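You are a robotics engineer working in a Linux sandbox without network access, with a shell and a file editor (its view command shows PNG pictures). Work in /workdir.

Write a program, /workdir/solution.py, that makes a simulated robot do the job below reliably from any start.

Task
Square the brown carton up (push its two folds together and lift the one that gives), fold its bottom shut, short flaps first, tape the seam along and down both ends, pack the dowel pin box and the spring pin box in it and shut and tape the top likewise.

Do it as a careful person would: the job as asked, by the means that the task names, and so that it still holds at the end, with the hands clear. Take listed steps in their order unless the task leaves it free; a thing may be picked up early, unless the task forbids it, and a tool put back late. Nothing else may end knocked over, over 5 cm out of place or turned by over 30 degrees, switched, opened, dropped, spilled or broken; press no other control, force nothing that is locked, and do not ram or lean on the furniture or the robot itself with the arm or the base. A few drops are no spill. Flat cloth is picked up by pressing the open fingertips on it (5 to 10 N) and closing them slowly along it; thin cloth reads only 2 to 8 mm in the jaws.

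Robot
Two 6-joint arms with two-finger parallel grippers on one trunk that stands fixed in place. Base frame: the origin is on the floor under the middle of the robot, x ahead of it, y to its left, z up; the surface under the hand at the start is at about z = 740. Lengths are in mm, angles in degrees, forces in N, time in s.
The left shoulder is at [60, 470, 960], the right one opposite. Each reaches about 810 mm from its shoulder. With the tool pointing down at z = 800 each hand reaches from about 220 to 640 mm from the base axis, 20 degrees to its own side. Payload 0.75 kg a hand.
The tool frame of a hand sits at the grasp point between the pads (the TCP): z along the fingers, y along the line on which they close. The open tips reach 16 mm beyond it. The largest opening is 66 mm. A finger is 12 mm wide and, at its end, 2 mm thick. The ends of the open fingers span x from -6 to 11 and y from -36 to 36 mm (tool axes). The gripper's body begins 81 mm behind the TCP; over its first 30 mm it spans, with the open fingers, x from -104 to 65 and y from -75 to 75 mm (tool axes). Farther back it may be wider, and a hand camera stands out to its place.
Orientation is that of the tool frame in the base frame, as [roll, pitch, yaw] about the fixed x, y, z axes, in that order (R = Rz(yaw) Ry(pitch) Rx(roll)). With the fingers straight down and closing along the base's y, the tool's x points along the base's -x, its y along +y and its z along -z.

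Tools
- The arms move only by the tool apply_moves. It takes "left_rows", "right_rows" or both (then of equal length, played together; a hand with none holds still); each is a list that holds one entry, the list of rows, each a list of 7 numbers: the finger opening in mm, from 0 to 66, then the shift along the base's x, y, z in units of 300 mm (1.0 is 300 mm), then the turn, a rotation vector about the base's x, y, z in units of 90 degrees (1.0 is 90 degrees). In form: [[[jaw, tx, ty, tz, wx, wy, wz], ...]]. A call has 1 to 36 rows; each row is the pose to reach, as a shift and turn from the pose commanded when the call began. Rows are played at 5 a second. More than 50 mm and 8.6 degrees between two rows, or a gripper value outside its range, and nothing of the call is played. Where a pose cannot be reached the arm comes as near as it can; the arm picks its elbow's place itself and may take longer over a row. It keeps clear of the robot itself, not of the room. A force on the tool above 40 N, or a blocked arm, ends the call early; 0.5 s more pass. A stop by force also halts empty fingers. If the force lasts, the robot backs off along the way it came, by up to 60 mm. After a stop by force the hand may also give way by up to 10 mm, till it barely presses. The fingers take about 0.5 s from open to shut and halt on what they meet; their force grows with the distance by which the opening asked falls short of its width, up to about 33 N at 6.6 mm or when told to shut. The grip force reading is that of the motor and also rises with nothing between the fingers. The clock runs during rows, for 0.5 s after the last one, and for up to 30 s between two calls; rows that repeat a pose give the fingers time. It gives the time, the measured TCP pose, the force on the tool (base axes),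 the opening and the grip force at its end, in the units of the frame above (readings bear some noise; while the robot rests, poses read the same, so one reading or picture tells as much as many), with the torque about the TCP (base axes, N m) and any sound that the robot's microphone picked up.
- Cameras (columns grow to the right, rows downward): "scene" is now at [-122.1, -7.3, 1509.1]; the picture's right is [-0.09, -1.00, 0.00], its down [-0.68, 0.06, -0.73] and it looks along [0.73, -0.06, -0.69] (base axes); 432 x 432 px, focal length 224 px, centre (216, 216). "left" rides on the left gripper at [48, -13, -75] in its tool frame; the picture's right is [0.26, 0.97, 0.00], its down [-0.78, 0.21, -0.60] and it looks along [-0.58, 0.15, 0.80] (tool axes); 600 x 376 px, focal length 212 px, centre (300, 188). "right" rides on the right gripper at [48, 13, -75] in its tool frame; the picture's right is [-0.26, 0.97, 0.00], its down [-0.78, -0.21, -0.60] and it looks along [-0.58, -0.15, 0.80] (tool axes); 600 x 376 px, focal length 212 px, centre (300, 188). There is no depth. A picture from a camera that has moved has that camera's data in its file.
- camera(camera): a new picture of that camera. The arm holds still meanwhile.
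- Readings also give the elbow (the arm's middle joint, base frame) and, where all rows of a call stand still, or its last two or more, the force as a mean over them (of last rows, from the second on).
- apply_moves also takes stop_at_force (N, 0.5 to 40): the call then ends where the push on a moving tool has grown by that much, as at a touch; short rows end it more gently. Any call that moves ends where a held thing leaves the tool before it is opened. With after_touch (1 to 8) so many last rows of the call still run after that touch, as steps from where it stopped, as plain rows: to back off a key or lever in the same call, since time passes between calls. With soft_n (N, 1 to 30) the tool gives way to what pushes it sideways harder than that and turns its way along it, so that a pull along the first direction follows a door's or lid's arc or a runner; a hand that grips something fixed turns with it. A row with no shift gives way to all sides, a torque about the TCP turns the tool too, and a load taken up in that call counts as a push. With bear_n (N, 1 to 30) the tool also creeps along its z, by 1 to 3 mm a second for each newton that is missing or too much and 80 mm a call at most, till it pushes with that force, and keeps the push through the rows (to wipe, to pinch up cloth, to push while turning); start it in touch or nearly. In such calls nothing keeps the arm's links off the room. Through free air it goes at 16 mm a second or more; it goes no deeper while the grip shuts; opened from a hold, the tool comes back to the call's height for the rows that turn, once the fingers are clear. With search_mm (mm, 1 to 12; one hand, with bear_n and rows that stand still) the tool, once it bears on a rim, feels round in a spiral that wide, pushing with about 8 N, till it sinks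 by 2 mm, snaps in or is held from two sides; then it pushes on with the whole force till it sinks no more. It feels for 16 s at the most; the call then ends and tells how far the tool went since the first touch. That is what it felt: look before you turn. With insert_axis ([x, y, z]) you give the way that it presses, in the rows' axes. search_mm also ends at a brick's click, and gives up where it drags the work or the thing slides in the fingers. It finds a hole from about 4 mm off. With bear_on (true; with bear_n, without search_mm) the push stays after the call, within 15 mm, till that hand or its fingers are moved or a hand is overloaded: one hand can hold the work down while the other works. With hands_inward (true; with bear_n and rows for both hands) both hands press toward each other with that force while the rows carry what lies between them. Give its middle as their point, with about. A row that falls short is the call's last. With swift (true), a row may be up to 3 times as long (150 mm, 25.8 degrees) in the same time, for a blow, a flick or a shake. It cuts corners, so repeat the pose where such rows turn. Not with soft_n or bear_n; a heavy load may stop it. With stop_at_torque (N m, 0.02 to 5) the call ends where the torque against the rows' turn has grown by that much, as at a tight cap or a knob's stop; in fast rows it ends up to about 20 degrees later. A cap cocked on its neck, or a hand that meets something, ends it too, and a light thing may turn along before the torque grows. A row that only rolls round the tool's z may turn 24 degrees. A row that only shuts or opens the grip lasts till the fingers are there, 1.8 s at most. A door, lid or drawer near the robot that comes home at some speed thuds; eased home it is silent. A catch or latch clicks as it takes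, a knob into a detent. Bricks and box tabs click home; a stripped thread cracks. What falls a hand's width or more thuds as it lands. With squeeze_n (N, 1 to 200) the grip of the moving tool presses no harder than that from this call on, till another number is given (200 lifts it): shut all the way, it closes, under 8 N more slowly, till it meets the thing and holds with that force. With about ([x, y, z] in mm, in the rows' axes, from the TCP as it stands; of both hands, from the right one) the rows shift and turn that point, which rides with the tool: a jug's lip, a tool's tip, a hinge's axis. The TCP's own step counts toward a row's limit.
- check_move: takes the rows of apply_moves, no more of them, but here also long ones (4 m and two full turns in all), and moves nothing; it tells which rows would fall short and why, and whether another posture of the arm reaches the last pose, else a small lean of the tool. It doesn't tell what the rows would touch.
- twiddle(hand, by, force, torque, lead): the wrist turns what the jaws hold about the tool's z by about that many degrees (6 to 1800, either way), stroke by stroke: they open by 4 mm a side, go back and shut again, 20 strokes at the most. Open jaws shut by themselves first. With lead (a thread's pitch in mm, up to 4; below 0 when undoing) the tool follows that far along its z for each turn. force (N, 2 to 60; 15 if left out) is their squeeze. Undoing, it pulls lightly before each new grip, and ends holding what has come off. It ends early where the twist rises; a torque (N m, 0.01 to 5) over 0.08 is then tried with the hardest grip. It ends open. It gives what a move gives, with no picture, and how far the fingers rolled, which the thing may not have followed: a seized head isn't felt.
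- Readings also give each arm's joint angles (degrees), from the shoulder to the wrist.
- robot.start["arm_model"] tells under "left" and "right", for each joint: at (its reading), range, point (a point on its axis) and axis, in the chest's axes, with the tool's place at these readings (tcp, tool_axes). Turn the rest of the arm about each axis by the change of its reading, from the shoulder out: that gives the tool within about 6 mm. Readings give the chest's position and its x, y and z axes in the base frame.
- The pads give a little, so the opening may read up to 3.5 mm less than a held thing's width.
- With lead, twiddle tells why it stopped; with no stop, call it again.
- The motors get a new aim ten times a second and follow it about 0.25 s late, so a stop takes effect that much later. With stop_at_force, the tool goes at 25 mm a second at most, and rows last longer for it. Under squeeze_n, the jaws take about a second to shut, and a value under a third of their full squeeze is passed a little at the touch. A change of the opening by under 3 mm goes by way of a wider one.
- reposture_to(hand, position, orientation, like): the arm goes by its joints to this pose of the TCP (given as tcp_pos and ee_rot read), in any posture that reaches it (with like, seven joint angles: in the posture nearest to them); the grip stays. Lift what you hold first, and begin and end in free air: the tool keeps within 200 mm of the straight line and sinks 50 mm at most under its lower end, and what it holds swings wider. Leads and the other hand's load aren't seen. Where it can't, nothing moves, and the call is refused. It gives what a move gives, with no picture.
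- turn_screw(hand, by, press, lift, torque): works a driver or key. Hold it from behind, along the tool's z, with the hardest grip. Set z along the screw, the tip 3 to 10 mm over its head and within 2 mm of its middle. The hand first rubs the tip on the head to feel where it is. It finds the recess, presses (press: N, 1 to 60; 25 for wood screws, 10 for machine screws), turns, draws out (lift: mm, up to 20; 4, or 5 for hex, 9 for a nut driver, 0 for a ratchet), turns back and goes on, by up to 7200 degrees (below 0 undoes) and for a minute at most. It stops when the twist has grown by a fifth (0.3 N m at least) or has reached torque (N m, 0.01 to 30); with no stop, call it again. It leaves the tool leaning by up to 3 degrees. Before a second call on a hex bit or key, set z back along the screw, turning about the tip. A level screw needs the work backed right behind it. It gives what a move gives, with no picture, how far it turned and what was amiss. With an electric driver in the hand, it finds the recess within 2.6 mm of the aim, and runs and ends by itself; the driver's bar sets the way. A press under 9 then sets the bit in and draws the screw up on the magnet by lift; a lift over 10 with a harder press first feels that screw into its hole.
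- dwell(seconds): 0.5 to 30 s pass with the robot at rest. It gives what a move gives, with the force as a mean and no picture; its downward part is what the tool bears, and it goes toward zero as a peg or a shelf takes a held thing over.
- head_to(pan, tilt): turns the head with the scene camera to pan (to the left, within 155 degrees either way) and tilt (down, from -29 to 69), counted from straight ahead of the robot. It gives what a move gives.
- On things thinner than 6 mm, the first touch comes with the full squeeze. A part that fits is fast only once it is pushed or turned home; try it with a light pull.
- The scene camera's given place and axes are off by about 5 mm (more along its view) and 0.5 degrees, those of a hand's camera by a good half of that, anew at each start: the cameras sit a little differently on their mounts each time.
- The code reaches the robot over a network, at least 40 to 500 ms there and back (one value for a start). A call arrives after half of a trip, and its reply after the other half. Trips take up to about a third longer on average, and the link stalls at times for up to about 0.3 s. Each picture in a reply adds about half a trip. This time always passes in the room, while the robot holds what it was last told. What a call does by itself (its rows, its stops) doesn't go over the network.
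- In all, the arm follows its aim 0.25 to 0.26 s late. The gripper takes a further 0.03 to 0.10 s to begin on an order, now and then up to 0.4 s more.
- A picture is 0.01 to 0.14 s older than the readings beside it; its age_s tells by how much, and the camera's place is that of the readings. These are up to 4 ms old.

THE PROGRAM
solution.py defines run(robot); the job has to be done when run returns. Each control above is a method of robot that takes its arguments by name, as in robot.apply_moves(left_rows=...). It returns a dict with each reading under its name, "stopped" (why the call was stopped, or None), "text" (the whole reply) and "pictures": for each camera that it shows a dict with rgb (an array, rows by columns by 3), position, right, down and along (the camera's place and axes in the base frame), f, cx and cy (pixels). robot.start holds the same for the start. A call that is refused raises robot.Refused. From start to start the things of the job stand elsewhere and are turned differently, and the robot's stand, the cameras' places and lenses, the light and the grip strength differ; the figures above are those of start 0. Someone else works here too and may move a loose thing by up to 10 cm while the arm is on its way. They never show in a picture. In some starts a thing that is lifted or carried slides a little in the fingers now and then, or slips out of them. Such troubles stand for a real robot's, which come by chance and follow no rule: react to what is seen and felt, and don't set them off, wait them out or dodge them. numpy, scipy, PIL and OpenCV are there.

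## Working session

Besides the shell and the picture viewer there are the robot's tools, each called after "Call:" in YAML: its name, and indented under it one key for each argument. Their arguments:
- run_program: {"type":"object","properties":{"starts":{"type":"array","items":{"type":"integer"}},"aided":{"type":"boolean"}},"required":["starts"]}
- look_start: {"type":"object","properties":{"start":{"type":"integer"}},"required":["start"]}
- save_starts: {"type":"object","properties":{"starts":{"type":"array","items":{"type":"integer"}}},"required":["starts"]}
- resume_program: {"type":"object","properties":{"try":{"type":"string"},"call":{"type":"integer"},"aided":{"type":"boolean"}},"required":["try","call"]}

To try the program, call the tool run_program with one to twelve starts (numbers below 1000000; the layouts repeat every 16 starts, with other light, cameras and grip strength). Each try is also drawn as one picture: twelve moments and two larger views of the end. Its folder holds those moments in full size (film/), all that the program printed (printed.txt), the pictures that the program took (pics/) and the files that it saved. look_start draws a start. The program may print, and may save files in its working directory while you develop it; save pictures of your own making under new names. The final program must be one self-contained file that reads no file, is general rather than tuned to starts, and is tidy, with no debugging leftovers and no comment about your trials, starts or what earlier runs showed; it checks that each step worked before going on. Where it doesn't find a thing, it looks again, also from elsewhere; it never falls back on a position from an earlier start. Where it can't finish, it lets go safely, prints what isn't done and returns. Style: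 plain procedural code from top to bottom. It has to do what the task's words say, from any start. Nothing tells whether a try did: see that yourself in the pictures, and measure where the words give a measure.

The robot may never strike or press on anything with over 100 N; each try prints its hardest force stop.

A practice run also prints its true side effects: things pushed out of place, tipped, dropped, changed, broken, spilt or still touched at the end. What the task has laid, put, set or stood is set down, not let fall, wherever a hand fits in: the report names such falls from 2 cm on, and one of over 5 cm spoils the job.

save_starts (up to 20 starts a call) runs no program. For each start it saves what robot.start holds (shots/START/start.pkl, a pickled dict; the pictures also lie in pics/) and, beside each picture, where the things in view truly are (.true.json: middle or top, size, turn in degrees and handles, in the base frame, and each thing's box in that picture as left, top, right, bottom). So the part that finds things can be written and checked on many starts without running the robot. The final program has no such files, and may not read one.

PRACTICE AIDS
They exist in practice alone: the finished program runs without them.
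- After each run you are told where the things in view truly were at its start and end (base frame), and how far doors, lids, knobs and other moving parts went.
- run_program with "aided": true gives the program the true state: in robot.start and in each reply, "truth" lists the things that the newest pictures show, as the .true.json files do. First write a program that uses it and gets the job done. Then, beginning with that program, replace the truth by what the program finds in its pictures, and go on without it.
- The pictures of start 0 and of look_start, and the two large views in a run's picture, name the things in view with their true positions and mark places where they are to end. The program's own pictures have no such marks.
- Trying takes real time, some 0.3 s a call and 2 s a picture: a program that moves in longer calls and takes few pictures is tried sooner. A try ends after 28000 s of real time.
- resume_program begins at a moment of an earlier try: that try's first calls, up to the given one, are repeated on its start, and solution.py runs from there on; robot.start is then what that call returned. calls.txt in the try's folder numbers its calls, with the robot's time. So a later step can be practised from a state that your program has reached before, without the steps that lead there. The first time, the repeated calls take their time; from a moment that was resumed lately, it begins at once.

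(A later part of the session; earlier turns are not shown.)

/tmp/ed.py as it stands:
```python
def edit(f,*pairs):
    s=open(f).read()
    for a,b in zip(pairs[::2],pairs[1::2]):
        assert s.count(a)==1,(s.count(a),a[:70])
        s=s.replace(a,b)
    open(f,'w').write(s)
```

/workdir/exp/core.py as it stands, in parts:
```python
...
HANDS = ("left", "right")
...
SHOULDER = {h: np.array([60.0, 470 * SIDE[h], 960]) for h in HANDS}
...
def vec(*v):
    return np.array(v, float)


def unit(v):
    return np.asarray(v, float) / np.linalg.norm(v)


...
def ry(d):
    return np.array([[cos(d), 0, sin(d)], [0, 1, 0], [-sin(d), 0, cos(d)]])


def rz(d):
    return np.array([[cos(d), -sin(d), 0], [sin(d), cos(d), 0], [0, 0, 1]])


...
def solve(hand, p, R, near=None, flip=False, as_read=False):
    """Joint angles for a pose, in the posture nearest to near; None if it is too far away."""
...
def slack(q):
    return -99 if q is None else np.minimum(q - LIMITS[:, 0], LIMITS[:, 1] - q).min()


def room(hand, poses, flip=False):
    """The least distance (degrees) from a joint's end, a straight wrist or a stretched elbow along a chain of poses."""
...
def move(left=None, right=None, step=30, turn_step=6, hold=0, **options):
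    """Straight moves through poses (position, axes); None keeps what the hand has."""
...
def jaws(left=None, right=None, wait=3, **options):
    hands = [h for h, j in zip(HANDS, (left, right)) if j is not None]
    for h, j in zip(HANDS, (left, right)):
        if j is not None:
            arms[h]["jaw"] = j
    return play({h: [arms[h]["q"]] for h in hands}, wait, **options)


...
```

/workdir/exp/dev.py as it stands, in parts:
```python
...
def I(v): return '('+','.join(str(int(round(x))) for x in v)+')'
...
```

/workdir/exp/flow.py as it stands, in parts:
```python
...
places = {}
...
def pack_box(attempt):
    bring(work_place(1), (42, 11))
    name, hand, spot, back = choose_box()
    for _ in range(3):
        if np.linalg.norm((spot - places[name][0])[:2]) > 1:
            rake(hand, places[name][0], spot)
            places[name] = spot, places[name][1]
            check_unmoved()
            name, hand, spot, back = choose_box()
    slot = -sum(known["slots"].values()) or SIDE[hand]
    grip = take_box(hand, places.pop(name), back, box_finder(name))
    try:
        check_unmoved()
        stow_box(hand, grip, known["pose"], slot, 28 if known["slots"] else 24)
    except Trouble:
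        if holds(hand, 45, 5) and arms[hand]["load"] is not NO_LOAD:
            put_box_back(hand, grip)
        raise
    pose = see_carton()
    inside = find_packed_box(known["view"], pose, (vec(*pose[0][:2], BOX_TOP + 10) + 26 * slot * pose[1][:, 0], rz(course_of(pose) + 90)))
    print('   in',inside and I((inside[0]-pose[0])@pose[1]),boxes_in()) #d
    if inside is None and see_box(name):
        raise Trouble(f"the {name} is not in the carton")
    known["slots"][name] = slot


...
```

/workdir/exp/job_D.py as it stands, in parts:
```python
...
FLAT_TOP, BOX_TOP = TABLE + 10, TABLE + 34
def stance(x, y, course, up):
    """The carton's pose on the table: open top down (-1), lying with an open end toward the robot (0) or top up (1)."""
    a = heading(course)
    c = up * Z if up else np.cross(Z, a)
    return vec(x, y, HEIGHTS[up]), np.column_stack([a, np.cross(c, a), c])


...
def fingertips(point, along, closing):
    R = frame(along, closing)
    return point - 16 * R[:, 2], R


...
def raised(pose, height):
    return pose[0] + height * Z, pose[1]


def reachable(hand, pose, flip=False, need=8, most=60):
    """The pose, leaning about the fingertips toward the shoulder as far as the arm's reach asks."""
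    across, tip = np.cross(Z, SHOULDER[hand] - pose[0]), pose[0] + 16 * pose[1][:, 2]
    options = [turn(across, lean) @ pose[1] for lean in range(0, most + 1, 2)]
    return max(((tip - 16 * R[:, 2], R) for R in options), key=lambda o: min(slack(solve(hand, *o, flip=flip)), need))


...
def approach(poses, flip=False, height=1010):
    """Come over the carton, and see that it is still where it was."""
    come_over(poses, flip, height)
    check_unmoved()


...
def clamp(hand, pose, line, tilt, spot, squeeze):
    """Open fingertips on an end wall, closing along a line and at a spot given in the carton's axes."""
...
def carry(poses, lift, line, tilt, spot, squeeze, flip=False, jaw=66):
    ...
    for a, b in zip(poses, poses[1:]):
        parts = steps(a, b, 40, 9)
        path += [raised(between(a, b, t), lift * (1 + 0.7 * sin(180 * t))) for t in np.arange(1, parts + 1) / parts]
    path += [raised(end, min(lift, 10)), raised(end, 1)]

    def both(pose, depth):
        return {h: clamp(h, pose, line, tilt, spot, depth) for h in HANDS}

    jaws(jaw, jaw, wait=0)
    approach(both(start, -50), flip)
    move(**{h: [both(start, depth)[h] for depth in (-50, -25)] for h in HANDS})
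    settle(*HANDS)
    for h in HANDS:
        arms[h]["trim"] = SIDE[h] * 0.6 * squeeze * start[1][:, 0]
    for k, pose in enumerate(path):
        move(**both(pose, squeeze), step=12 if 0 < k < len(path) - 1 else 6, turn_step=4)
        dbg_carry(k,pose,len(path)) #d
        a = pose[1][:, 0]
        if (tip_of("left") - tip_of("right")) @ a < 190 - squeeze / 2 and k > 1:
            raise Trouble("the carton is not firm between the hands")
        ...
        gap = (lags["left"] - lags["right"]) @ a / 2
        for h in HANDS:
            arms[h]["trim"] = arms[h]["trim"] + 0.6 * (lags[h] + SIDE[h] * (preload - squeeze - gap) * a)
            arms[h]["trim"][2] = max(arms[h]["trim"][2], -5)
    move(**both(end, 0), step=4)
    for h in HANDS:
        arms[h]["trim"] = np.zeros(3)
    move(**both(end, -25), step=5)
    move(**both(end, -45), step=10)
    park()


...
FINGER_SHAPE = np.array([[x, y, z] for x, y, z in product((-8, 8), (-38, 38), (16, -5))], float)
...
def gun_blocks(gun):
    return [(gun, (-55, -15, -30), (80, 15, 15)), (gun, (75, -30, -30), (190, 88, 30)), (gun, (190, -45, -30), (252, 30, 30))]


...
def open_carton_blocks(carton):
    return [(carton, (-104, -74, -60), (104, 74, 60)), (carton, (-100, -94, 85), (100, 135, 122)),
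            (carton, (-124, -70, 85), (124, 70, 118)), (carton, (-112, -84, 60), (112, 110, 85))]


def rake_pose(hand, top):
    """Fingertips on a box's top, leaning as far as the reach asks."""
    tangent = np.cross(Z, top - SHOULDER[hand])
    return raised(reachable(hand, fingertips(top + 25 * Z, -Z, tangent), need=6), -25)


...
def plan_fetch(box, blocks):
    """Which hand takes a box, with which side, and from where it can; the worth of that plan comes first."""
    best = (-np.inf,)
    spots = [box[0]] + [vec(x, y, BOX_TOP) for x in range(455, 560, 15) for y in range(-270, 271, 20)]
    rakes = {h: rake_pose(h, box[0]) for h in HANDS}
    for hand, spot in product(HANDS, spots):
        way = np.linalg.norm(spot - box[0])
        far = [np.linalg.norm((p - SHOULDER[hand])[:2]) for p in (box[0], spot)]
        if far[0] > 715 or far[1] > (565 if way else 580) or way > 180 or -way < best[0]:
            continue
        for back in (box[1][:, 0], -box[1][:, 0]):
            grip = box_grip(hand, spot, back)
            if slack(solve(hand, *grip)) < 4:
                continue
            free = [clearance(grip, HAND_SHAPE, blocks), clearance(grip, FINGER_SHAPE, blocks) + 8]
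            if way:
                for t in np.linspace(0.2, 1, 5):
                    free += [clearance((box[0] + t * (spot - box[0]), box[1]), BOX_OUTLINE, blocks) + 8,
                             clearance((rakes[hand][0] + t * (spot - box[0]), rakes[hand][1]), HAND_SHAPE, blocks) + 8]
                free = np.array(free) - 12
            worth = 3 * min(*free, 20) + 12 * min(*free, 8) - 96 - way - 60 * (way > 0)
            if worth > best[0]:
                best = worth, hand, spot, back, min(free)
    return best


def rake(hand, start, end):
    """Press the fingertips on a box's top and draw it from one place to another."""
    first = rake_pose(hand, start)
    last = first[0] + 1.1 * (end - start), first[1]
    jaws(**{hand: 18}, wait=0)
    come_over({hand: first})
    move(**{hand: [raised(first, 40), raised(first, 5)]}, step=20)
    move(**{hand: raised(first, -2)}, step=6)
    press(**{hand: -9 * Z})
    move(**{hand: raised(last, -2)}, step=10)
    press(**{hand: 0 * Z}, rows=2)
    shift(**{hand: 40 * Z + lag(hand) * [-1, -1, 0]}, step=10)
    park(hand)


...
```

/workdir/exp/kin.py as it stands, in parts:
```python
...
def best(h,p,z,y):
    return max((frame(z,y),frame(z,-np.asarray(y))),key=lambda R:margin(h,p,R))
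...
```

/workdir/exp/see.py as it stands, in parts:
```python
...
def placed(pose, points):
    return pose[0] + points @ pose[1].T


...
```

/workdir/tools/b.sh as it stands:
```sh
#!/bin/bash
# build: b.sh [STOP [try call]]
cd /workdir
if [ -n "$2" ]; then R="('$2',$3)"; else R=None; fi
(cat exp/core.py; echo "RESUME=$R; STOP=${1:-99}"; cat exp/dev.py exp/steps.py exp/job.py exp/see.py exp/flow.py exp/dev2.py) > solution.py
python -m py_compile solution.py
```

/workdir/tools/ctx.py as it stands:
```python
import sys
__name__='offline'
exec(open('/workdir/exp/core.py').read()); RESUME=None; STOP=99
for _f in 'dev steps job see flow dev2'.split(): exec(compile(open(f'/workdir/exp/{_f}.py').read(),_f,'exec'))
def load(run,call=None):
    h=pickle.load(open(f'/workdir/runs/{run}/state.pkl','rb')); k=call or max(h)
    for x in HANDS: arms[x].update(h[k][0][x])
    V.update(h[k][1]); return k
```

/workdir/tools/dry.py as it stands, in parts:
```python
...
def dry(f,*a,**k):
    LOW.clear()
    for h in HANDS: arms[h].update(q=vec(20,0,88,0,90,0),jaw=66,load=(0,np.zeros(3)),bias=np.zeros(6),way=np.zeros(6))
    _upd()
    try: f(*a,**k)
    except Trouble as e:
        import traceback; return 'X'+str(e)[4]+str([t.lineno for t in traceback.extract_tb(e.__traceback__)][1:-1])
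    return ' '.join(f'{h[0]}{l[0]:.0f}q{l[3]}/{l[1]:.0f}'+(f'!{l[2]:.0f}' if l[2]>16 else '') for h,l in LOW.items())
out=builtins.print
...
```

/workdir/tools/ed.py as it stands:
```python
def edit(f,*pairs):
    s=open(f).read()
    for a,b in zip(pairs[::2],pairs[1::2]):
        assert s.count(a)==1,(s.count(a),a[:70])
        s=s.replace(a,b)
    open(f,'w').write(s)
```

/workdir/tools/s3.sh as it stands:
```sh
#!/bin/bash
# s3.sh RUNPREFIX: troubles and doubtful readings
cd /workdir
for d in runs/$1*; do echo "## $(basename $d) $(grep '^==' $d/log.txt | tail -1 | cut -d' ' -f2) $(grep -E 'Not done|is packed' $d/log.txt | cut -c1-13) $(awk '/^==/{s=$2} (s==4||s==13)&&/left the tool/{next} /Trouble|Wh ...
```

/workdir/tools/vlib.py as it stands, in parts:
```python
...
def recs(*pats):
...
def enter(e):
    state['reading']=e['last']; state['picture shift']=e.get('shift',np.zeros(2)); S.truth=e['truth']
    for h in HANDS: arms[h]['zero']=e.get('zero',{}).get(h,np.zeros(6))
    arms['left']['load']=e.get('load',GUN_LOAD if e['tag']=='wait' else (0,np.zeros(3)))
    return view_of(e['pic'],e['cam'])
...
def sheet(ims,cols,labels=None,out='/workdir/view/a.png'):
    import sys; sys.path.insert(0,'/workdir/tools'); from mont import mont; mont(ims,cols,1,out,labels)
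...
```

```bash
cd /workdir && python - <<'E'
exec(open('/workdir/tools/ed.py').read())
edit('exp/job.py','''    jaws(jaw, jaw, wait=0)
    approach(both(start, -50), flip)
    move(**{h: [both(start, depth)[h] for depth in (-50, -25)] for h in HANDS})
''','''    def wide_of(pose):
        """Both hands off the end walls, as far as the robot's base plate leaves room."""
        fits = (gap for gap in (50, 40, 32) if all(placed(p, FINGER_SHAPE)[:, 0].min() > 205 for p in both(pose, -gap).values()))
        return both(pose, -next(fits, 25))

    jaws(jaw, jaw, wait=0)
    approach(wide_of(start), flip)
    move(**{h: [wide_of(start)[h], both(start, -25)[h]] for h in HANDS})
''','''    move(**both(end, -45), step=10)
''','''    move(**wide_of(end), step=10)
''',
'if far[0] > 715 or far[1] > (565 if way else 580) or way > 180 or','if far[0] > 772 or far[1] > (565 if way else 580) or way > 250 or',
'worth = 3 * min(*free, 20) + 12 * min(*free, 8) - 96 - way - 60 * (way > 0)','worth = 3 * min(*free, 20) + 12 * min(*free, 8) - 96 - way - 60 * (way > 0) - max(far[0] - 715, 0)')
E
cat > /tmp/a.py <<'E'
exec(open('/workdir/tools/dry.py').read())
C=stance(322,-34,100,1); gun=(vec(314,219,769),np.eye(3))
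for b in ((594,80,96),(633,20,96),(660,0,20),(690,60,120),(700,-100,60),(720,150,0)):
    box=vec(b[0],b[1],BOX_TOP),rz(b[2]); P=plan_fetch(box,gun_blocks(gun)+open_carton_blocks(C))
    if len(P)>1:
        r=rake_pose(P[1],box[0]); out(b,round(P[0]),P[1],I(P[2]),round(P[4]),'lean',round(np.degrees(np.arccos(-r[1][2,2]))),I(solve(P[1],*r)),dry(rake,P[1],box[0],P[2]))
    else: out(b,'none')
for s,e in ((stance(329,-1,45,1),stance(345,-95,88,1)),(stance(318,10,44,1),stance(345,-95,88,1)),(stance(315,8,43,-1),stance(345,-45,88,-1)),(stance(333,-35,91,1),stance(331,4,47,1))):
    out([round(placed(clamp('right',s,Y,62,25*Z,-g),FINGER_SHAPE)[:,0].min()) for g in (50,40,32,25)],dry(slew,s,e,1))
E
python /tmp/a.py
```

```text
(594, 80, 96) -219 left (485,110,774) 3 lean 20 (36,63,40,0,57,0) l5q1/32
(633, 20, 96) -371 right (545,-190,774) 3 lean 60 (41,68,50,0,3,0) r0q1/40!86
(660, 0, 20) -269 right (530,-170,774) 17 lean 60 (38,70,45,0,5,0) Xr[768]
(690, 60, 120) -533 left (485,110,774) -9 lean 60 (33,67,51,0,2,0) l1q1/42!26
(700, -100, 60) -203 right (545,-190,774) 36 lean 52 (30,65,50,0,13,0) r3q1/33
(720, 150, 0) -676 left (515,150,774) -20 lean 48 (26,64,48,0,19,0) l3q1/33!24
[182, 189, 194, 199] l23q1/47 r34q4/88
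[169, 176, 182, 187] l25q1/53 r34q4/88
[164, 172, 178, 183] l26q4/52 r34q4/88
[298, 297, 297, 297] l25q1/52 r34q4/88
```

```bash
cd /workdir && python - <<'E'
exec(open('/workdir/tools/ed.py').read())
edit('exp/job.py','''def rake_pose(hand, top):
    """Fingertips on a box's top, leaning as far as the reach asks."""
    tangent = np.cross(Z, top - SHOULDER[hand])
    return raised(reachable(hand, fingertips(top + 25 * Z, -Z, tangent), need=6), -25)
''','''def rake_pose(hand, box):
    """Fingertips on a box's top, leaning as far as the reach asks; on a very far box, off its middle."""
    back = (SHOULDER[hand] - box[0]) * [1, 1, 0]
    beyond = max(np.linalg.norm(back) - 700, 0)
    spot = placed(box, np.clip(2 * beyond * unit(back) @ box[1], (-36, -8, 0), (36, 8, 0)))
    return raised(reachable(hand, fingertips(spot + 25 * Z, -Z, np.cross(back, Z)), need=6 - min(beyond / 5, 2), most=50), -25)
''','rakes = {h: rake_pose(h, box[0]) for h in HANDS}','rakes = {h: rake_pose(h, box) for h in HANDS}',
'''        if far[0] > 772 or far[1] > (565 if way else 580) or way > 250 or -way < best[0]:
''','''        if far[1] > (565 if way else 580) or way > 250 or -way < best[0] or slack(solve(hand, *rakes[hand])) < 0:
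''',
'''def rake(hand, start, end):
    """Press the fingertips on a box's top and draw it from one place to another."""
    first = rake_pose(hand, start)
    last = first[0] + 1.1 * (end - start), first[1]
''','''def rake(hand, box, end):
    """Press the fingertips on a box's top and draw it to a place."""
    first = rake_pose(hand, box)
    R = first[1] @ ry(-max(np.degrees(np.arccos(-first[1][2, 2])) - 30, 0))
    last = fingertips(placed(first, 16 * Z) + 1.1 * (end - box[0]), R[:, 2], R[:, 1])
''')
edit('exp/flow.py','rake(hand, places[name][0], spot)','rake(hand, places[name], spot)')
E
cat > /tmp/a.py <<'E'
exec(open('/workdir/tools/dry.py').read())
C=stance(322,-34,100,1); gun=(vec(314,219,769),np.eye(3))
for b in ((594,80,96),(633,20,96),(660,0,20),(660,0,120),(690,60,120),(700,-100,60),(720,150,0),(618,-65,25),(626,-119,172),(554,-173,53)):
    box=vec(b[0],b[1],BOX_TOP),rz(b[2]); P=plan_fetch(box,gun_blocks(gun)+open_carton_blocks(C))
    if len(P)>1:
        r=rake_pose(P[1],box); R=r[1]@ry(-10); out(b,round(P[0]),P[1],I(P[2]),round(P[4]),'lean',round(np.degrees(np.arccos(-r[1][2,2]))),round(np.degrees(np.arccos(-R[2,2]))),I(solve(P[1],*r)),dry(rake,P[1],box,P[2]))
    else: out(b,'none')
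E
python /tmp/a.py
```

```text
(594, 80, 96) -219 left (485,110,774) 3 lean 20 30 (36,63,40,0,57,0) l5q1/32
(633, 20, 96) -255 right (530,-170,774) 21 lean 42 52 (39,66,43,0,30,-2) r2q1/33!35
(660, 0, 20) -269 right (545,-190,774) 20 lean 40 50 (38,66,40,0,33,0) r1q1/27!31
(660, 0, 120) -451 left (470,90,774) -2 lean 42 52 (38,65,44,0,29,0) Xl[774]
(690, 60, 120) -432 left (485,110,774) -2 lean 36 46 (32,66,38,0,39,-1) l1q1/30!31
(700, -100, 60) -203 right (545,-190,774) 42 lean 32 42 (29,66,38,0,44,-1) r2q1/27
(720, 150, 0) -365 left (500,130,774) 2 lean 30 40 (27,65,38,0,47,1) l2q1/34
(618, -65, 25) -142 right (530,-170,774) 18 lean 30 40 (36,62,44,0,44,0) r5q1/26
(626, -119, 172) -108 right (545,-190,774) 38 lean 22 32 (32,62,41,0,54,0) r5q1/27
(554, -173, 53) 60 right (554,-173,774) 61 lean 0 10 (31,58,47,0,75,0) r9q2/27
```

```bash
cd /workdir && python - <<'E'
exec(open('/workdir/tools/ed.py').read())
edit('exp/job.py','R = first[1] @ ry(-max(','R = first[1] @ ry(max(')
E
python /tmp/a.py; tools/b.sh
```

```text
(594, 80, 96) -219 left (485,110,774) 3 lean 20 30 (36,63,40,0,57,0) l5q1/32
(633, 20, 96) -255 right (530,-170,774) 21 lean 42 52 (39,66,43,0,30,-2) r2q1/33
(660, 0, 20) -269 right (545,-190,774) 20 lean 40 50 (38,66,40,0,33,0) r1q1/27
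(660, 0, 120) -451 left (470,90,774) -2 lean 42 52 (38,65,44,0,29,0) l3q1/26
(690, 60, 120) -432 left (485,110,774) -2 lean 36 46 (32,66,38,0,39,-1) l1q1/30
(700, -100, 60) -203 right (545,-190,774) 42 lean 32 42 (29,66,38,0,44,-1) r2q1/27
(720, 150, 0) -365 left (500,130,774) 2 lean 30 40 (27,65,38,0,47,1) l2q1/34
(618, -65, 25) -142 right (530,-170,774) 18 lean 30 40 (36,62,44,0,44,0) r5q1/26
(626, -119, 172) -108 right (545,-190,774) 38 lean 22 32 (32,62,41,0,54,0) r5q1/27
(554, -173, 53) 60 right (554,-173,774) 61 lean 0 10 (31,58,47,0,75,0) r9q2/27
```

Call:
run_program:
  starts: [256,258,259,261,262,273]
  aided: true

```text
start 256: the program ran to its end; ended at 1237 s after 714 calls; force stops 0; side effects: none; picture: runs/099_start256/film.png
truly, at the start (base frame, mm): dowel pin box middle [597.0, 88.0, 757.0], turned 96.0 degrees; brown carton inside top [357.0, -32.0, 813.0], turned -101.0 degrees; spring pin box middle [580.0, -133.0, 757.0], turned 153.0 degrees; brown carton back wall middle [374.0, -177.0, 751.0], turned to 178.0 degrees (shut 90.0, open 0.0); brown carton back top flap middle [459.0, -194.0, 751.0], turned to 0.0 degrees (shut 90.0, open 0.0); brown carton back bottom flap middle [289.0, -161.0, 751.0], turned to 0.0 degrees (shut 90.0, open 0.0); brown carton left wall middle [407.0, -10.0, 748.0], turned to 2.0 degrees (shut 90.0, open 0.0); brown carton front top flap middle [486.0, -56.0, 742.0], turned to 0.0 degrees (shut 90.0, open 0.0); brown carton front bottom flap middle [316.0, -24.0, 742.0], turned to 0.0 degrees (shut 90.0, open 0.0); brown carton left top flap middle [487.0, -26.0, 748.0], turned to 0.0 degrees (shut 90.0, open 0.0); brown carton left bottom flap middle [326.0, 5.0, 748.0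], turned to 0.0 degrees (shut 90.0, open 0.0)
truly, at the end (base frame, mm): brown carton middle [387.0, -53.0, 792.0], turned -134.0 degrees; brown carton right top flap middle [286.0, -52.0, 837.0], turned to 93.9 degrees (shut 90.0, open 0.0); brown carton left top flap middle [380.0, 42.0, 838.0], turned to 92.6 degrees (shut 90.0, open 0.0); brown carton front top flap middle [361.0, -28.0, 843.0], turned to 90.4 degrees (shut 90.0, open 0.0); brown carton back top flap middle [305.0, 18.0, 843.0], turned to 90.1 degrees (shut 90.0, open 0.0); brown carton right wall middle [262.0, -78.0, 792.0], turned to 87.4 degrees (shut 90.0, open 0.0); brown carton left wall middle [403.0, 68.0, 792.0], turned to 87.4 degrees (shut 90.0, open 0.0); brown carton back wall middle [279.0, 42.0, 792.0], turned to 92.6 degrees (shut 90.0, open 0.0); red tape gun middle [406.0, 238.0, 769.0], turned 2.0 degrees
truly, parts that move: brown carton back wall turns from 90 (shut) to 0 (open) degrees: 178 at the start, 45 to 178 on the way, 92.6 at the end; brown carton back top flap turns from 90 (shut) to 0 (open) degrees: 0 at the start, -101.2 to 90.5 on the way, 90.1 at the end; brown carton back bottom flap turns from 90 (shut) to 0 (open) degrees: 0 at the start, -6.9 to 90.6 on the way, 90 at the end; brown carton left wall turns from 90 (shut) to 0 (open) degrees: 2 at the start, 2 to 135 on the way, 87.4 at the end; brown carton front top flap turns from 90 (shut) to 0 (open) degrees: 0 at the start, -38.9 to 90.4 on the way, 90.4 at the end; brown carton front bottom flap turns from 90 (shut) to 0 (open) degrees: 0 at the start, 0 to 90.4 on the way, 90 at the end; brown carton left top flap turns from 90 (shut) to 0 (open) degrees: 0 at the start, -42.7 to 161.1 on the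 way, 92.6 at the end; brown carton left bottom flap turns from 90 (shut) to 0 (open) degrees: 0 at the start, 0 to 164.3 on the way, 89.7 at the end

start 258: the program ran to its end; ended at 1166 s after 599 calls; force stops 0; side effects: none; picture: runs/099_start258/film.png
truly, at the start (base frame, mm): brown carton middle [350.0, 57.0, 742.0], turned -98.0 degrees; dowel pin box middle [594.0, 161.0, 757.0], turned 121.0 degrees; brown carton inside top [306.0, 63.0, 813.0], turned -98.0 degrees; spring pin box middle [483.0, -173.0, 757.0], turned 66.0 degrees; brown carton back wall middle [331.0, -82.0, 751.0], turned to 178.0 degrees (shut 90.0, open 0.0); brown carton back top flap middle [416.0, -94.0, 751.0], turned to 0.0 degrees (shut 90.0, open 0.0); brown carton back bottom flap middle [245.0, -70.0, 751.0], turned to 0.0 degrees (shut 90.0, open 0.0); brown carton left wall middle [354.0, 87.0, 748.0], turned to 2.0 degrees (shut 90.0, open 0.0); red tape gun middle [415.0, 339.0, 769.0], turned 2.0 degrees; brown carton left bottom flap middle [273.0, 98.0, 748.0], turned to 0.0 degrees (shut 90.0, open 0.0); brown carton left top flap middle [436.0, 75.0, 748.0], turned to 0.0 degrees (shut 90.0, open 0.0); brown carton front top flap middle [436.0, 45.0, 742.0], turned to 0.0 degrees (shut 90.0, open 0.0); brown carton front bottom flap middle [265.0, 69.0, 742.0], turned to 0.0 degrees (shut 90.0, open 0.0)
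truly, at the end (base frame, mm): brown carton middle [387.0, -18.0, 792.0], turned -87.0 degrees; dowel pin box middle [307.0, -2.0, 763.0], turned -176.0 degrees; brown carton inside top [316.0, -21.0, 748.0], turned -87.0 degrees; spring pin box middle [483.0, -173.0, 757.0], turned 66.0 degrees; brown carton right top flap middle [322.0, -136.0, 873.0], turned to -16.2 degrees (shut 90.0, open 0.0); red tape gun middle [415.0, 344.0, 769.0], turned 3.0 degrees; bronze bush middle [501.0, -436.0, 757.0], turned 90.0 degrees; feed roller middle [501.0, -492.0, 759.0], turned 90.0 degrees; brown carton right wall middle [320.0, -126.0, 792.0], turned to 87.3 degrees (shut 90.0, open 0.0); brown carton left top flap middle [310.0, 87.0, 874.0], turned to -15.6 degrees (shut 90.0, open 0.0); feed roller middle [552.0, -488.0, 759.0], turned 97.0 degrees; bronze bush middle [501.0, -548.0, 757.0], turned 90.0 degrees; brown carton front top flap middle [398.0, -17.0, 877.0], turned to -16.9 degrees (shut 90.0, open 0.0); short sleeve middle [561.0, -548.0, 763.0], turned 90.0 degrees; thumb nut middle [631.0, -443.0, 756.0], turned 76.0 degrees; kitting board middle [591.0, -492.0, 756.0], turned -90.0 degrees
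truly, parts that move: brown carton back wall turns from 90 (shut) to 0 (open) degrees: 178 at the start, 47.7 to 178 on the way, 92.7 at the end; brown carton back top flap turns from 90 (shut) to 0 (open) degrees: 0 at the start, -97 to 7.1 on the way, -55 at the end; brown carton back bottom flap turns from 90 (shut) to 0 (open) degrees: 0 at the start, -7.6 to 90.5 on the way, 90 at the end; brown carton left wall turns from 90 (shut) to 0 (open) degrees: 2 at the start, 2 to 132.3 on the way, 87.3 at the end; brown carton left bottom flap turns from 90 (shut) to 0 (open) degrees: 0 at the start, 0 to 167.2 on the way, 89.7 at the end; brown carton left top flap turns from 90 (shut) to 0 (open) degrees: 0 at the start, -33.3 to 0 on the way, -15.6 at the end; brown carton front top flap turns from 90 (shut) to 0 (open) degrees: 0 at the start, -33.8 to 3.5 on the way, -16.9 at the end; brown carton front bottom flap turns from 90 (shut) to 0 (open) degrees: 0 at the start, 0 to 90.4 on the way, 90 at the end

start 259: the program ran to its end; ended at 1461 s after 764 calls; force stops 0; side effects: none; picture: runs/099_start259/film.png
truly, at the start (base frame, mm): dowel pin box middle [632.0, 224.0, 757.0], turned 175.0 degrees; brown carton inside top [360.0, 221.0, 813.0], turned -61.0 degrees; spring pin box middle [548.0, -24.0, 757.0], turned 112.0 degrees; brown carton back bottom flap middle [391.0, 79.0, 751.0], turned to 0.0 degrees (shut 90.0, open 0.0); brown carton left wall middle [384.0, 269.0, 748.0], turned to 2.0 degrees (shut 90.0, open 0.0); brown carton left bottom flap middle [312.0, 229.0, 748.0], turned to 0.0 degrees (shut 90.0, open 0.0); brown carton back wall middle [467.0, 121.0, 751.0], turned to 178.0 degrees (shut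 90.0, open 0.0); brown carton front bottom flap middle [323.0, 201.0, 742.0], turned to 0.0 degrees (shut 90.0, open 0.0); red tape gun middle [410.0, 440.0, 769.0], turned 2.0 degrees; brown carton left top flap middle [456.0, 310.0, 748.0], turned to 0.0 degrees (shut 90.0, open 0.0); brown carton front top flap middle [474.0, 285.0, 742.0], turned to 0.0 degrees (shut 90.0, open 0.0); brown carton back top flap middle [542.0, 163.0, 751.0], turned to 0.0 degrees (shut 90.0, open 0.0); bronze bush middle [502.0, -336.0, 757.0], turned 90.0 degrees; feed roller middle [502.0, -392.0, 759.0], turned 90.0 degrees
truly, at the end (base frame, mm): brown carton middle [396.0, -33.0, 792.0], turned -88.0 degrees; dowel pin box middle [632.0, 224.0, 757.0], turned 175.0 degrees; brown carton inside top [325.0, -35.0, 748.0], turned -88.0 degrees; spring pin box middle [549.0, -63.0, 757.0], turned 121.0 degrees; brown carton right top flap middle [328.0, -150.0, 873.0], turned to -17.4 degrees (shut 90.0, open 0.0); red tape gun middle [409.0, 447.0, 769.0], turned 6.0 degrees; bronze bush middle [501.0, -336.0, 757.0], turned 90.0 degrees; feed roller middle [501.0, -392.0, 759.0], turned 90.0 degrees; feed roller middle [566.0, -389.0, 759.0], turned 89.0 degrees; brown carton right wall middle [327.0, -140.0, 792.0], turned to 87.5 degrees (shut 90.0, open 0.0); short sleeve middle [561.0, -448.0, 763.0], turned 90.0 degrees; brown carton front top flap middle [407.0, -33.0, 877.0], turned to -17.8 degrees (shut 90.0, open 0.0); kitting board middle [591.0, -392.0, 756.0], turned -90.0 degrees; brown carton left top flap middle [321.0, 75.0, 873.0], turned to -17.7 degrees (shut 90.0, open 0.0); thumb nut middle [621.0, -336.0, 756.0], turned 90.0 degrees; roller shaft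 middle [681.0, -448.0, 815.0], turned 90.0 degrees
truly, parts that move: brown carton back bottom flap turns from 90 (shut) to 0 (open) degrees: 0 at the start, -7 to 90.5 on the way, 90 at the end; brown carton left wall turns from 90 (shut) to 0 (open) degrees: 2 at the start, 2 to 135 on the way, 87.5 at the end; brown carton left bottom flap turns from 90 (shut) to 0 (open) degrees: 0 at the start, 0 to 162.6 on the way, 89.7 at the end; brown carton back wall turns from 90 (shut) to 0 (open) degrees: 178 at the start, 45 to 178 on the way, 92.5 at the end; brown carton front bottom flap turns from 90 (shut) to 0 (open) degrees: 0 at the start, 0 to 90.4 on the way, 90.1 at the end; brown carton left top flap turns from 90 (shut) to 0 (open) degrees: 0 at the start, -36.9 to 0 on the way, -17.7 at the end; brown carton front top flap turns from 90 (shut) to 0 (open) degrees: 0 at the start, -35.6 to 3.1 on the way, -17.8 at the end; brown carton back top flap turns from 90 (shut) to 0 (open) degrees: 0 at the start, -96.4 to 4.4 on the way, -54.3 at the end

start 261: the program ran to its end; ended at 2276 s after 1126 calls; force stops 0; side effects: none; picture: runs/099_start261/film.png
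truly, at the start (base frame, mm): dowel pin box middle [586.0, 10.0, 757.0], turned -95.0 degrees; brown carton inside top [332.0, 60.0, 813.0], turned -90.0 degrees; spring pin box middle [627.0, -136.0, 757.0], turned 40.0 degrees; red tape gun middle [415.0, 239.0, 769.0], turned 2.0 degrees; brown carton left wall middle [376.0, 90.0, 748.0], turned to 2.0 degrees (shut 90.0, open 0.0); brown carton left top flap middle [459.0, 90.0, 748.0], turned to 0.0 degrees (shut 90.0, open 0.0); brown carton left bottom flap middle [294.0, 90.0, 748.0], turned to 0.0 degrees (shut 90.0, open 0.0); brown carton front top flap middle [463.0, 60.0, 742.0], turned to 0.0 degrees (shut 90.0, open 0.0); brown carton front bottom flap middle [290.0, 60.0, 742.0], turned to 0.0 degrees (shut 90.0, open 0.0); bronze bush middle [502.0, -648.0, 757.0], turned 90.0 degrees; brown carton back wall middle [376.0, -80.0, 751.0], turned to 178.0 degrees (shut 90.0, open 0.0); feed roller middle [502.0, -592.0, 759.0], turned 90.0 degrees; brown carton back top flap middle [463.0, -80.0, 751.0], turned to 0.0 degrees (shut 90.0, open 0.0); brown carton back bottom flap middle [290.0, -80.0, 751.0], turned to 0.0 degrees (shut 90.0, open 0.0); short sleeve middle [562.0, -648.0, 763.0], turned 90.0 degrees; feed unit base middle [562.0, -790.0, 803.0], turned -90.0 degrees
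truly, at the end (base frame, mm): brown carton middle [362.0, -28.0, 792.0], turned -136.0 degrees; red tape gun middle [417.0, 237.0, 769.0], turned 1.0 degrees; brown carton front top flap middle [338.0, -3.0, 843.0], turned to 90.5 degrees (shut 90.0, open 0.0); brown carton right top flap middle [262.0, -25.0, 837.0], turned to 93.4 degrees (shut 90.0, open 0.0); brown carton back top flap middle [282.0, 44.0, 843.0], turned to 90.1 degrees (shut 90.0, open 0.0); brown carton right wall middle [237.0, -51.0, 792.0], turned to 87.3 degrees (shut 90.0, open 0.0); brown carton left top flap middle [358.0, 66.0, 836.0], turned to 94.3 degrees (shut 90.0, open 0.0); brown carton left wall middle [383.0, 92.0, 792.0], turned to 87.3 degrees (shut 90.0, open 0.0)
truly, parts that move: brown carton left wall turns from 90 (shut) to 0 (open) degrees: 2 at the start, 2 to 135 on the way, 87.3 at the end; brown carton left top flap turns from 90 (shut) to 0 (open) degrees: 0 at the start, -38.1 to 162.6 on the way, 94.3 at the end; brown carton left bottom flap turns from 90 (shut) to 0 (open) degrees: 0 at the start, 0 to 167.3 on the way, 89.7 at the end; brown carton front top flap turns from 90 (shut) to 0 (open) degrees: 0 at the start, -34.7 to 90.5 on the way, 90.5 at the end; brown carton front bottom flap turns from 90 (shut) to 0 (open) degrees: 0 at the start, 0 to 90.6 on the way, 90 at the end; brown carton back wall turns from 90 (shut) to 0 (open) degrees: 178 at the start, 45 to 178 on the way, 92.7 at the end; brown carton back top flap turns from 90 (shut) to 0 (open) degrees: 0 at the start, -97.2 to 90.5 on the way, 90.1 at the end; brown carton back bottom flap turns from 90 (shut) to 0 (open) degrees: 0 at the start, -6.4 to 90.5 on the way, 90 at the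 end

start 262: the program ran to its end; ended at 1722 s after 874 calls; force stops 0; side effects: none; picture: runs/099_start262/film.png
truly, at the start (base frame, mm): dowel pin box middle [590.0, 51.0, 757.0], turned -166.0 degrees; brown carton inside top [308.0, -63.0, 813.0], turned -62.0 degrees; spring pin box middle [637.0, -62.0, 757.0], turned -169.0 degrees; brown carton back bottom flap middle [337.0, -206.0, 751.0], turned to 0.0 degrees (shut 90.0, open 0.0); brown carton back wall middle [413.0, -165.0, 751.0], turned to 178.0 degrees (shut 90.0, open 0.0); brown carton front bottom flap middle [271.0, -83.0, 742.0], turned to 0.0 degrees (shut 90.0, open 0.0); brown carton left bottom flap middle [260.0, -54.0, 748.0], turned to 0.0 degrees (shut 90.0, open 0.0); brown carton left wall middle [333.0, -15.0, 748.0], turned to 2.0 degrees (shut 90.0, open 0.0); brown carton back top flap middle [489.0, -124.0, 751.0], turned to 0.0 degrees (shut 90.0, open 0.0); brown carton front top flap middle [423.0, -1.0, 742.0], turned to 0.0 degrees (shut 90.0, open 0.0); brown carton left top flap middle [405.0, 24.0, 748.0], turned to 0.0 degrees (shut 90.0, open 0.0)
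truly, at the end (base frame, mm): brown carton middle [375.0, -40.0, 792.0], turned -135.0 degrees; brown carton left top flap middle [370.0, 54.0, 839.0], turned to 90.0 degrees (shut 90.0, open 0.0); brown carton back top flap middle [294.0, 31.0, 843.0], turned to 90.0 degrees (shut 90.0, open 0.0); brown carton front top flap middle [350.0, -15.0, 843.0], turned to 90.3 degrees (shut 90.0, open 0.0); brown carton right top flap middle [274.0, -38.0, 837.0], turned to 93.4 degrees (shut 90.0, open 0.0); brown carton left wall middle [393.0, 81.0, 792.0], turned to 87.2 degrees (shut 90.0, open 0.0); brown carton right wall middle [250.0, -64.0, 792.0], turned to 87.2 degrees (shut 90.0, open 0.0); brown carton back wall middle [269.0, 56.0, 792.0], turned to 92.8 degrees (shut 90.0, open 0.0); red tape gun middle [405.0, 241.0, 769.0], turned 1.0 degrees
truly, parts that move: brown carton back bottom flap turns from 90 (shut) to 0 (open) degrees: 0 at the start, -6.3 to 90.5 on the way, 90 at the end; brown carton back wall turns from 90 (shut) to 0 (open) degrees: 178 at the start, 45 to 178 on the way, 92.8 at the end; brown carton front bottom flap turns from 90 (shut) to 0 (open) degrees: 0 at the start, 0 to 90.5 on the way, 90 at the end; brown carton left bottom flap turns from 90 (shut) to 0 (open) degrees: 0 at the start, 0 to 162.5 on the way, 89.7 at the end; brown carton left wall turns from 90 (shut) to 0 (open) degrees: 2 at the start, 2 to 135 on the way, 87.2 at the end; brown carton back top flap turns from 90 (shut) to 0 (open) degrees: 0 at the start, -98.8 to 90.5 on the way, 90 at the end; brown carton front top flap turns from 90 (shut) to 0 (open) degrees: 0 at the start, -35 to 90.4 on the way, 90.3 at the end; brown carton left top flap turns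 from 90 (shut) to 0 (open) degrees: 0 at the start, -36.5 to 144.2 on the way, 90 at the end

start 273: the program ran to its end; ended at 1855 s after 963 calls; force stops 0; side effects: none; picture: runs/099_start273/film.png
truly, at the start (base frame, mm): dowel pin box middle [626.0, -119.0, 757.0], turned 172.0 degrees; brown carton inside top [332.0, -40.0, 813.0], turned -90.0 degrees; spring pin box middle [625.0, -216.0, 757.0], turned -158.0 degrees; brown carton back wall middle [376.0, -180.0, 751.0], turned to 178.0 degrees (shut 90.0, open 0.0); brown carton back bottom flap middle [290.0, -180.0, 751.0], turned to 0.0 degrees (shut 90.0, open 0.0); brown carton back top flap middle [463.0, -180.0, 751.0], turned to 0.0 degrees (shut 90.0, open 0.0); red tape gun middle [415.0, 139.0, 769.0], turned 2.0 degrees; brown carton left wall middle [376.0, -10.0, 748.0], turned to 2.0 degrees (shut 90.0, open 0.0); brown carton left bottom flap middle [294.0, -10.0, 748.0], turned to 0.0 degrees (shut 90.0, open 0.0); brown carton left top flap middle [459.0, -10.0, 748.0], turned to 0.0 degrees (shut 90.0, open 0.0); brown carton front bottom flap middle [290.0, -40.0, 742.0], turned to 0.0 degrees (shut 90.0, open 0.0); brown carton front top flap middle [463.0, -40.0, 742.0], turned to 0.0 degrees (shut 90.0, open 0.0)
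truly, at the end (base frame, mm): brown carton middle [445.0, -101.0, 792.0], turned -96.0 degrees; brown carton front top flap middle [409.0, -97.0, 843.0], turned to 90.3 degrees (shut 90.0, open 0.0); brown carton back top flap middle [337.0, -96.0, 843.0], turned to 89.9 degrees (shut 90.0, open 0.0); red tape gun middle [410.0, 141.0, 769.0], turned 2.0 degrees; brown carton back wall middle [301.0, -93.0, 792.0], turned to 92.8 degrees (shut 90.0, open 0.0); brown carton left wall middle [383.0, 5.0, 792.0], turned to 87.2 degrees (shut 90.0, open 0.0)
truly, parts that move: brown carton back wall turns from 90 (shut) to 0 (open) degrees: 178 at the start, 47 to 178 on the way, 92.8 at the end; brown carton back bottom flap turns from 90 (shut) to 0 (open) degrees: 0 at the start, -6.1 to 90.5 on the way, 90 at the end; brown carton back top flap turns from 90 (shut) to 0 (open) degrees: 0 at the start, -97 to 90.4 on the way, 89.9 at the end; brown carton left wall turns from 90 (shut) to 0 (open) degrees: 2 at the start, 2 to 133 on the way, 87.2 at the end; brown carton left bottom flap turns from 90 (shut) to 0 (open) degrees: 0 at the start, 0 to 162.8 on the way, 89.7 at the end; brown carton left top flap turns from 90 (shut) to 0 (open) degrees: 0 at the start, -38.6 to 157.5 on the way, 90.7 at the end; brown carton front bottom flap turns from 90 (shut) to 0 (open) degrees: 0 at the start, 0 to 90.5 on the way, 90 at the end; brown carton front top flap turns from 90 (shut) to 0 (open) degrees: 0 at the start, -35.2 to 90.4 on the way, 90.3 at the end
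```

```bash
cd /workdir; tools/s3.sh 099 700
```

```text
## 099_start256 16 The carton is 6:T 0 0.52 0.63;11: news 18;11: in (-31,-7,-11) [(116,-263)757, (-33,-3)764];12: news 18;12: news 16;12: [504] slipl;12:! slipl;12: at pack_box stow_box call 504;12: in (27,-1,-11) [(28,8)764, (-36,-3)764];15:T 0 0.71 0.72;
## 099_start258 12 Not done: pac 0: cal left 0.73 [-3.5 1.4 -2.8 0. ];0: cal right 0.71 [ 2.7 -1.8 4.8 -1.4];0: cal right 0.57 [ 8. -0.9 12. -1.9];6:T 0 0.35 0.63;11:! what the hand came for has beend;11: at pack_box take_box call 423;11:! what the hand came for has beend;11: at pack_box take_box call 454;11: in (14,-3,-11) [(23,8)763, (-156,-160)757];12:! the fingers did not get the box;12: at pack_box call 531;12:! what the hand came for has beend;12: at pack_box take_box call 546;12:! what the hand came for has beend;12: at pack_box take_box call 561;12:! what the hand came for has beend;12: at pack_box take_box call 577;12:! the fingers did not get the box;12: at pack_box call 594;
## 099_start259 11 Not done: pac 0: cal right 0.76 [ 3.5 -4.9 3.3 -4.4];0: cal right 0.51 [ 8.7 -3.6 11.1 -4.8];6:T 1 07 0.82;6:! the tape is not all there;6: at call 313;6:T 1 0.11 0.78;6:! the tape is not all there;6: at call 433;6:T 1 0.12 0.74;11:! what the hand came for has beend;11: at pack_box take_box call 687;11:! the fingers did not get the box;11: at pack_box call 708;11:! what the hand came for has beend;11: at pack_box take_box call 725;11:! what the hand came for has beend;11: at pack_box take_box call 742;11:! what the hand came for has beend;11: at pack_box take_box call 759;
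## 099_start261 15 Not done: tap 6:T 0 0.57 0.55;11: news 27;11: news 30;11: in (-24,3,-11) [(43,-261)757, (-27,5)764];12: in (36,-6,-11) [(36,4)764, (-27,4)764];15:! the tape gun does not lie as it should;15: at tape use_gun see_gun see_gun see_gun call 757;15:! the tape gun does not lie as it should;15: at tape see_gun see_gun see_gun call 846;15:! the tape gun does not lie as it should;15: at tape see_gun see_gun see_gun call 938;15:! the tape gun does not lie as it should;15: at tape see_gun see_gun see_gun call 1029;15:! the tape gun does not lie as it should;15: at tape see_gun see_gun see_gun call 1122;
## 099_start262 16  6:T 0 0.58 0.53;11: news 23;11: in (-24,-21,-11) [(81,-256)757, (-25,6)763];12: in (38,-1,-11) [(38,3)764, (-25,7)763];15:T 0 0.70 05;15:! the tape is not all there;15: at call 668;15:T 0 0.69 01;15:! the tape is not all there;15: at call 770;15:T 0 0.66 06;
## 099_start273 16 The carton is 0: cal right 0.78 [ 1.6 -3.4 1.3 -2.1];2: news 425564597091714;6:T 0 0.63 0.48;11: news 18;11: news 16;11: in (-20,-5,-11) [(-103,-300)757, (-23,3)763];12: in (37,-15,-11) [(37,1)764, (-23,4)763];15:! the tape gun does not lie as it should;15: at tape use_gun see_gun see_gun see_gun call 758;15:T 0 0.65 0.61;
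```

```bash
cd /workdir && for s in 258 259; do echo "## $s"; grep -E "zeros|cal " runs/099_start$s/log.txt;  sed -n '/^== 11/,$p' runs/099_start$s/log.txt | grep -E "box (dow|spr)|plan|closer|shut|Trouble" | sed 's/Trouble while packing the//' | cut -c1-100 | head -24 | tr '\n' ';' | tr -s ' '; echo; done; grep "   tape" runs/099_start{259,262}/log.txt | cut -c5-
```

```text
## 258
   cal left 0.73 [-3.5  1.4 -2.8  0. ]
   cal right 0.71 [ 2.7 -1.8  4.8 -1.4]
   cal right 0.57 [ 8.  -0.9 12.  -1.9]
   zeros [-0.6  0.3  0.8  1.5 -3.  -0. ] [-0.9  0.4 -0.1  1.1 -1.2 -4.5] [ 0.9 -0.4] 33.5
 box dow (596,165,774) e(2,4,2); box spr (574,-466,774) e(91,-293,-39); plan spr right (574,-466) 99; closer (-21,48,4) -27 (3129,5307); first box: what the hand came for has been moved; box dow (596,165,774) e(2,4,2); box spr (590,-476,777) e(107,-303,-65); plan spr right (590,-476) 99; closer (97,-13,3) 89 (3019,4352); first box: what the hand came for has been moved; box dow (596,165,774) e(2,4,2); box spr (453,-150,775) e(-30,23,0); plan dow left (545,190) 35; box dow (546,193,774) e(3,3,1); box spr (607,-449,774) e(124,-276,-69); plan dow left (546,193) 53; closer (4,-3,-6) -1 (2749,3261);[503] shut: L (542,195,768) d(-6,2,6) F(2,-1,8) o44.5; box spr (610,-448,774) e(127,-275,-66); plan spr right (610,-448) 99; closer (0,0,-3) 0 (1797,3673);[531] shut: R (609,-443,766) d(-5,4,1) F(-2,0,3); second box: the fingers did not get the box; box spr (574,-466,774) e(91,-293,-35);
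## 259
   cal right 0.76 [ 3.5 -4.9  3.3 -4.4]
   cal right 0.51 [ 8.7 -3.6 11.1 -4.8]
   zeros [-1.4  0.4  0.3  2.5 -1.4 -0.5] [-1.5  0.4 -0.3  2.2  0.2 -4. ] [ 0.9 -0.9] 18.5
 box dow (629,225,774) e(-3,1,0); box spr (565,-391,774) e(16,-328,11); plan spr right (565,-391) 99; closer (131,6,3) -42 (5881,6962); first box: what the hand came for has been moved; box dow (629,225,774) e(-3,1,0); box spr (565,-392,774) e(16,-329,9); plan spr right (565,-392) 99; closer (0,0,-3) 0 (4098,7081);[708] shut: R (564,-384,766) d(2,5,1) F(0,0,6) o28.4; first box: the fingers did not get the box; box dow (629,225,774) e(-3,1,0); box spr (568,-390,774) e(19,-327,9); plan spr right (568,-390) 99; closer (128,5,3) -40 (6562,7731); first box: what the hand came for has been moved; box dow (629,225,774) e(-3,1,0); box spr (567,-390,774) e(18,-327,7); plan spr right (567,-390) 99; closer (-17,320,-2) -12 (4142,6262); first box: what the hand came for has been moved; box dow (630,225,774) e(-2,1,0); box spr (567,-389,774) e(18,-326,7); plan spr right (567,-389) 99;
/099_start259/log.txt:   tape (-12,-10,-10,-9,-7,-5,-5,0,4,7,14,20,24) (7,5,4,4,4,4,4) gaps 1 near 0.07 far 0.82
/099_start259/log.txt:   tape (-9,-7,-6,-3,1,2,4,8,12,14,19,23,30) (5,3,3,3,2,1,0) gaps 1 near 0.11 far 0.78
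/099_start259/log.txt:   tape (-8,-6,-3,1,5,7,9,12,16,19,24,29,37) (6,3,2,1,0,0,-1) gaps 1 near 0.12 far 0.74
/099_start262/log.txt:   tape (24,31,36,41,45,46,50,53,54,56,58,57,67) (-8,-8,-8,-10,-11,-12,-11) gaps 0 near 0.58 far 0.53
/099_start262/log.txt:   tape (31,35,38,42,46,50,54,56,56,57,58,55,60) (-9,-9,-10,-12,-13,-13,-14) gaps 0 near 0.70 far 0.05
/099_start262/log.txt:   tape (30,35,39,42,47,50,52,55,57,57,57,55,59) (-9,-9,-11,-11,-13,-14,-14) gaps 0 near 0.69 far 0.01
/099_start262/log.txt:   tape (29,33,36,42,45,50,51,55,57,56,58,56,58) (-9,-9,-10,-11,-13,-14,-15) gaps 0 near 0.66 far 0.06
```

```bash
cd /workdir && cat > /tmp/a.py <<'E'
exec(open('/workdir/tools/vlib.py').read())
ims=[];L=[]
R=recs('099_start258','099_start259','099_start262')
def crop(e,s=2.0): 
    v=enter(e); im=v['rgb'][:,:,::-1].astype(np.uint8)
    return cv2.resize(im[170:320,120:360],None,fx=1.5,fy=1.5,interpolation=cv2.INTER_CUBIC) if e['cam']=='scene' else cv2.resize(im,(360,225),interpolation=cv2.INTER_AREA)
for run,tag,st_,idx in (('099_start258','closer_look',11,[0]),('099_start258','closer_look',12,[0,1]),('099_start258','see_box',12,[0]),('099_start259','closer_look',11,[0,1]),('099_start259','see_box',11,[0]),('099_start259','see_carton',6,[1]),('099_start262','seam_taped',15,[0,1]),('099_start262','seam_taped',6,[0]),('099_start259','calibrate',0,[6])):
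    X_=[e for e in R if e['run']==run and e['tag']==tag and e.get('stage')==st_]
    for i in idx: ims.append(crop(X_[i])); L.append(f"{run[-3:]} {tag} {X_[i]['k']}")
sheet(ims,4,L)
E
python /tmp/a.py 2>&1| tail -30
```

```text
(no output)
```

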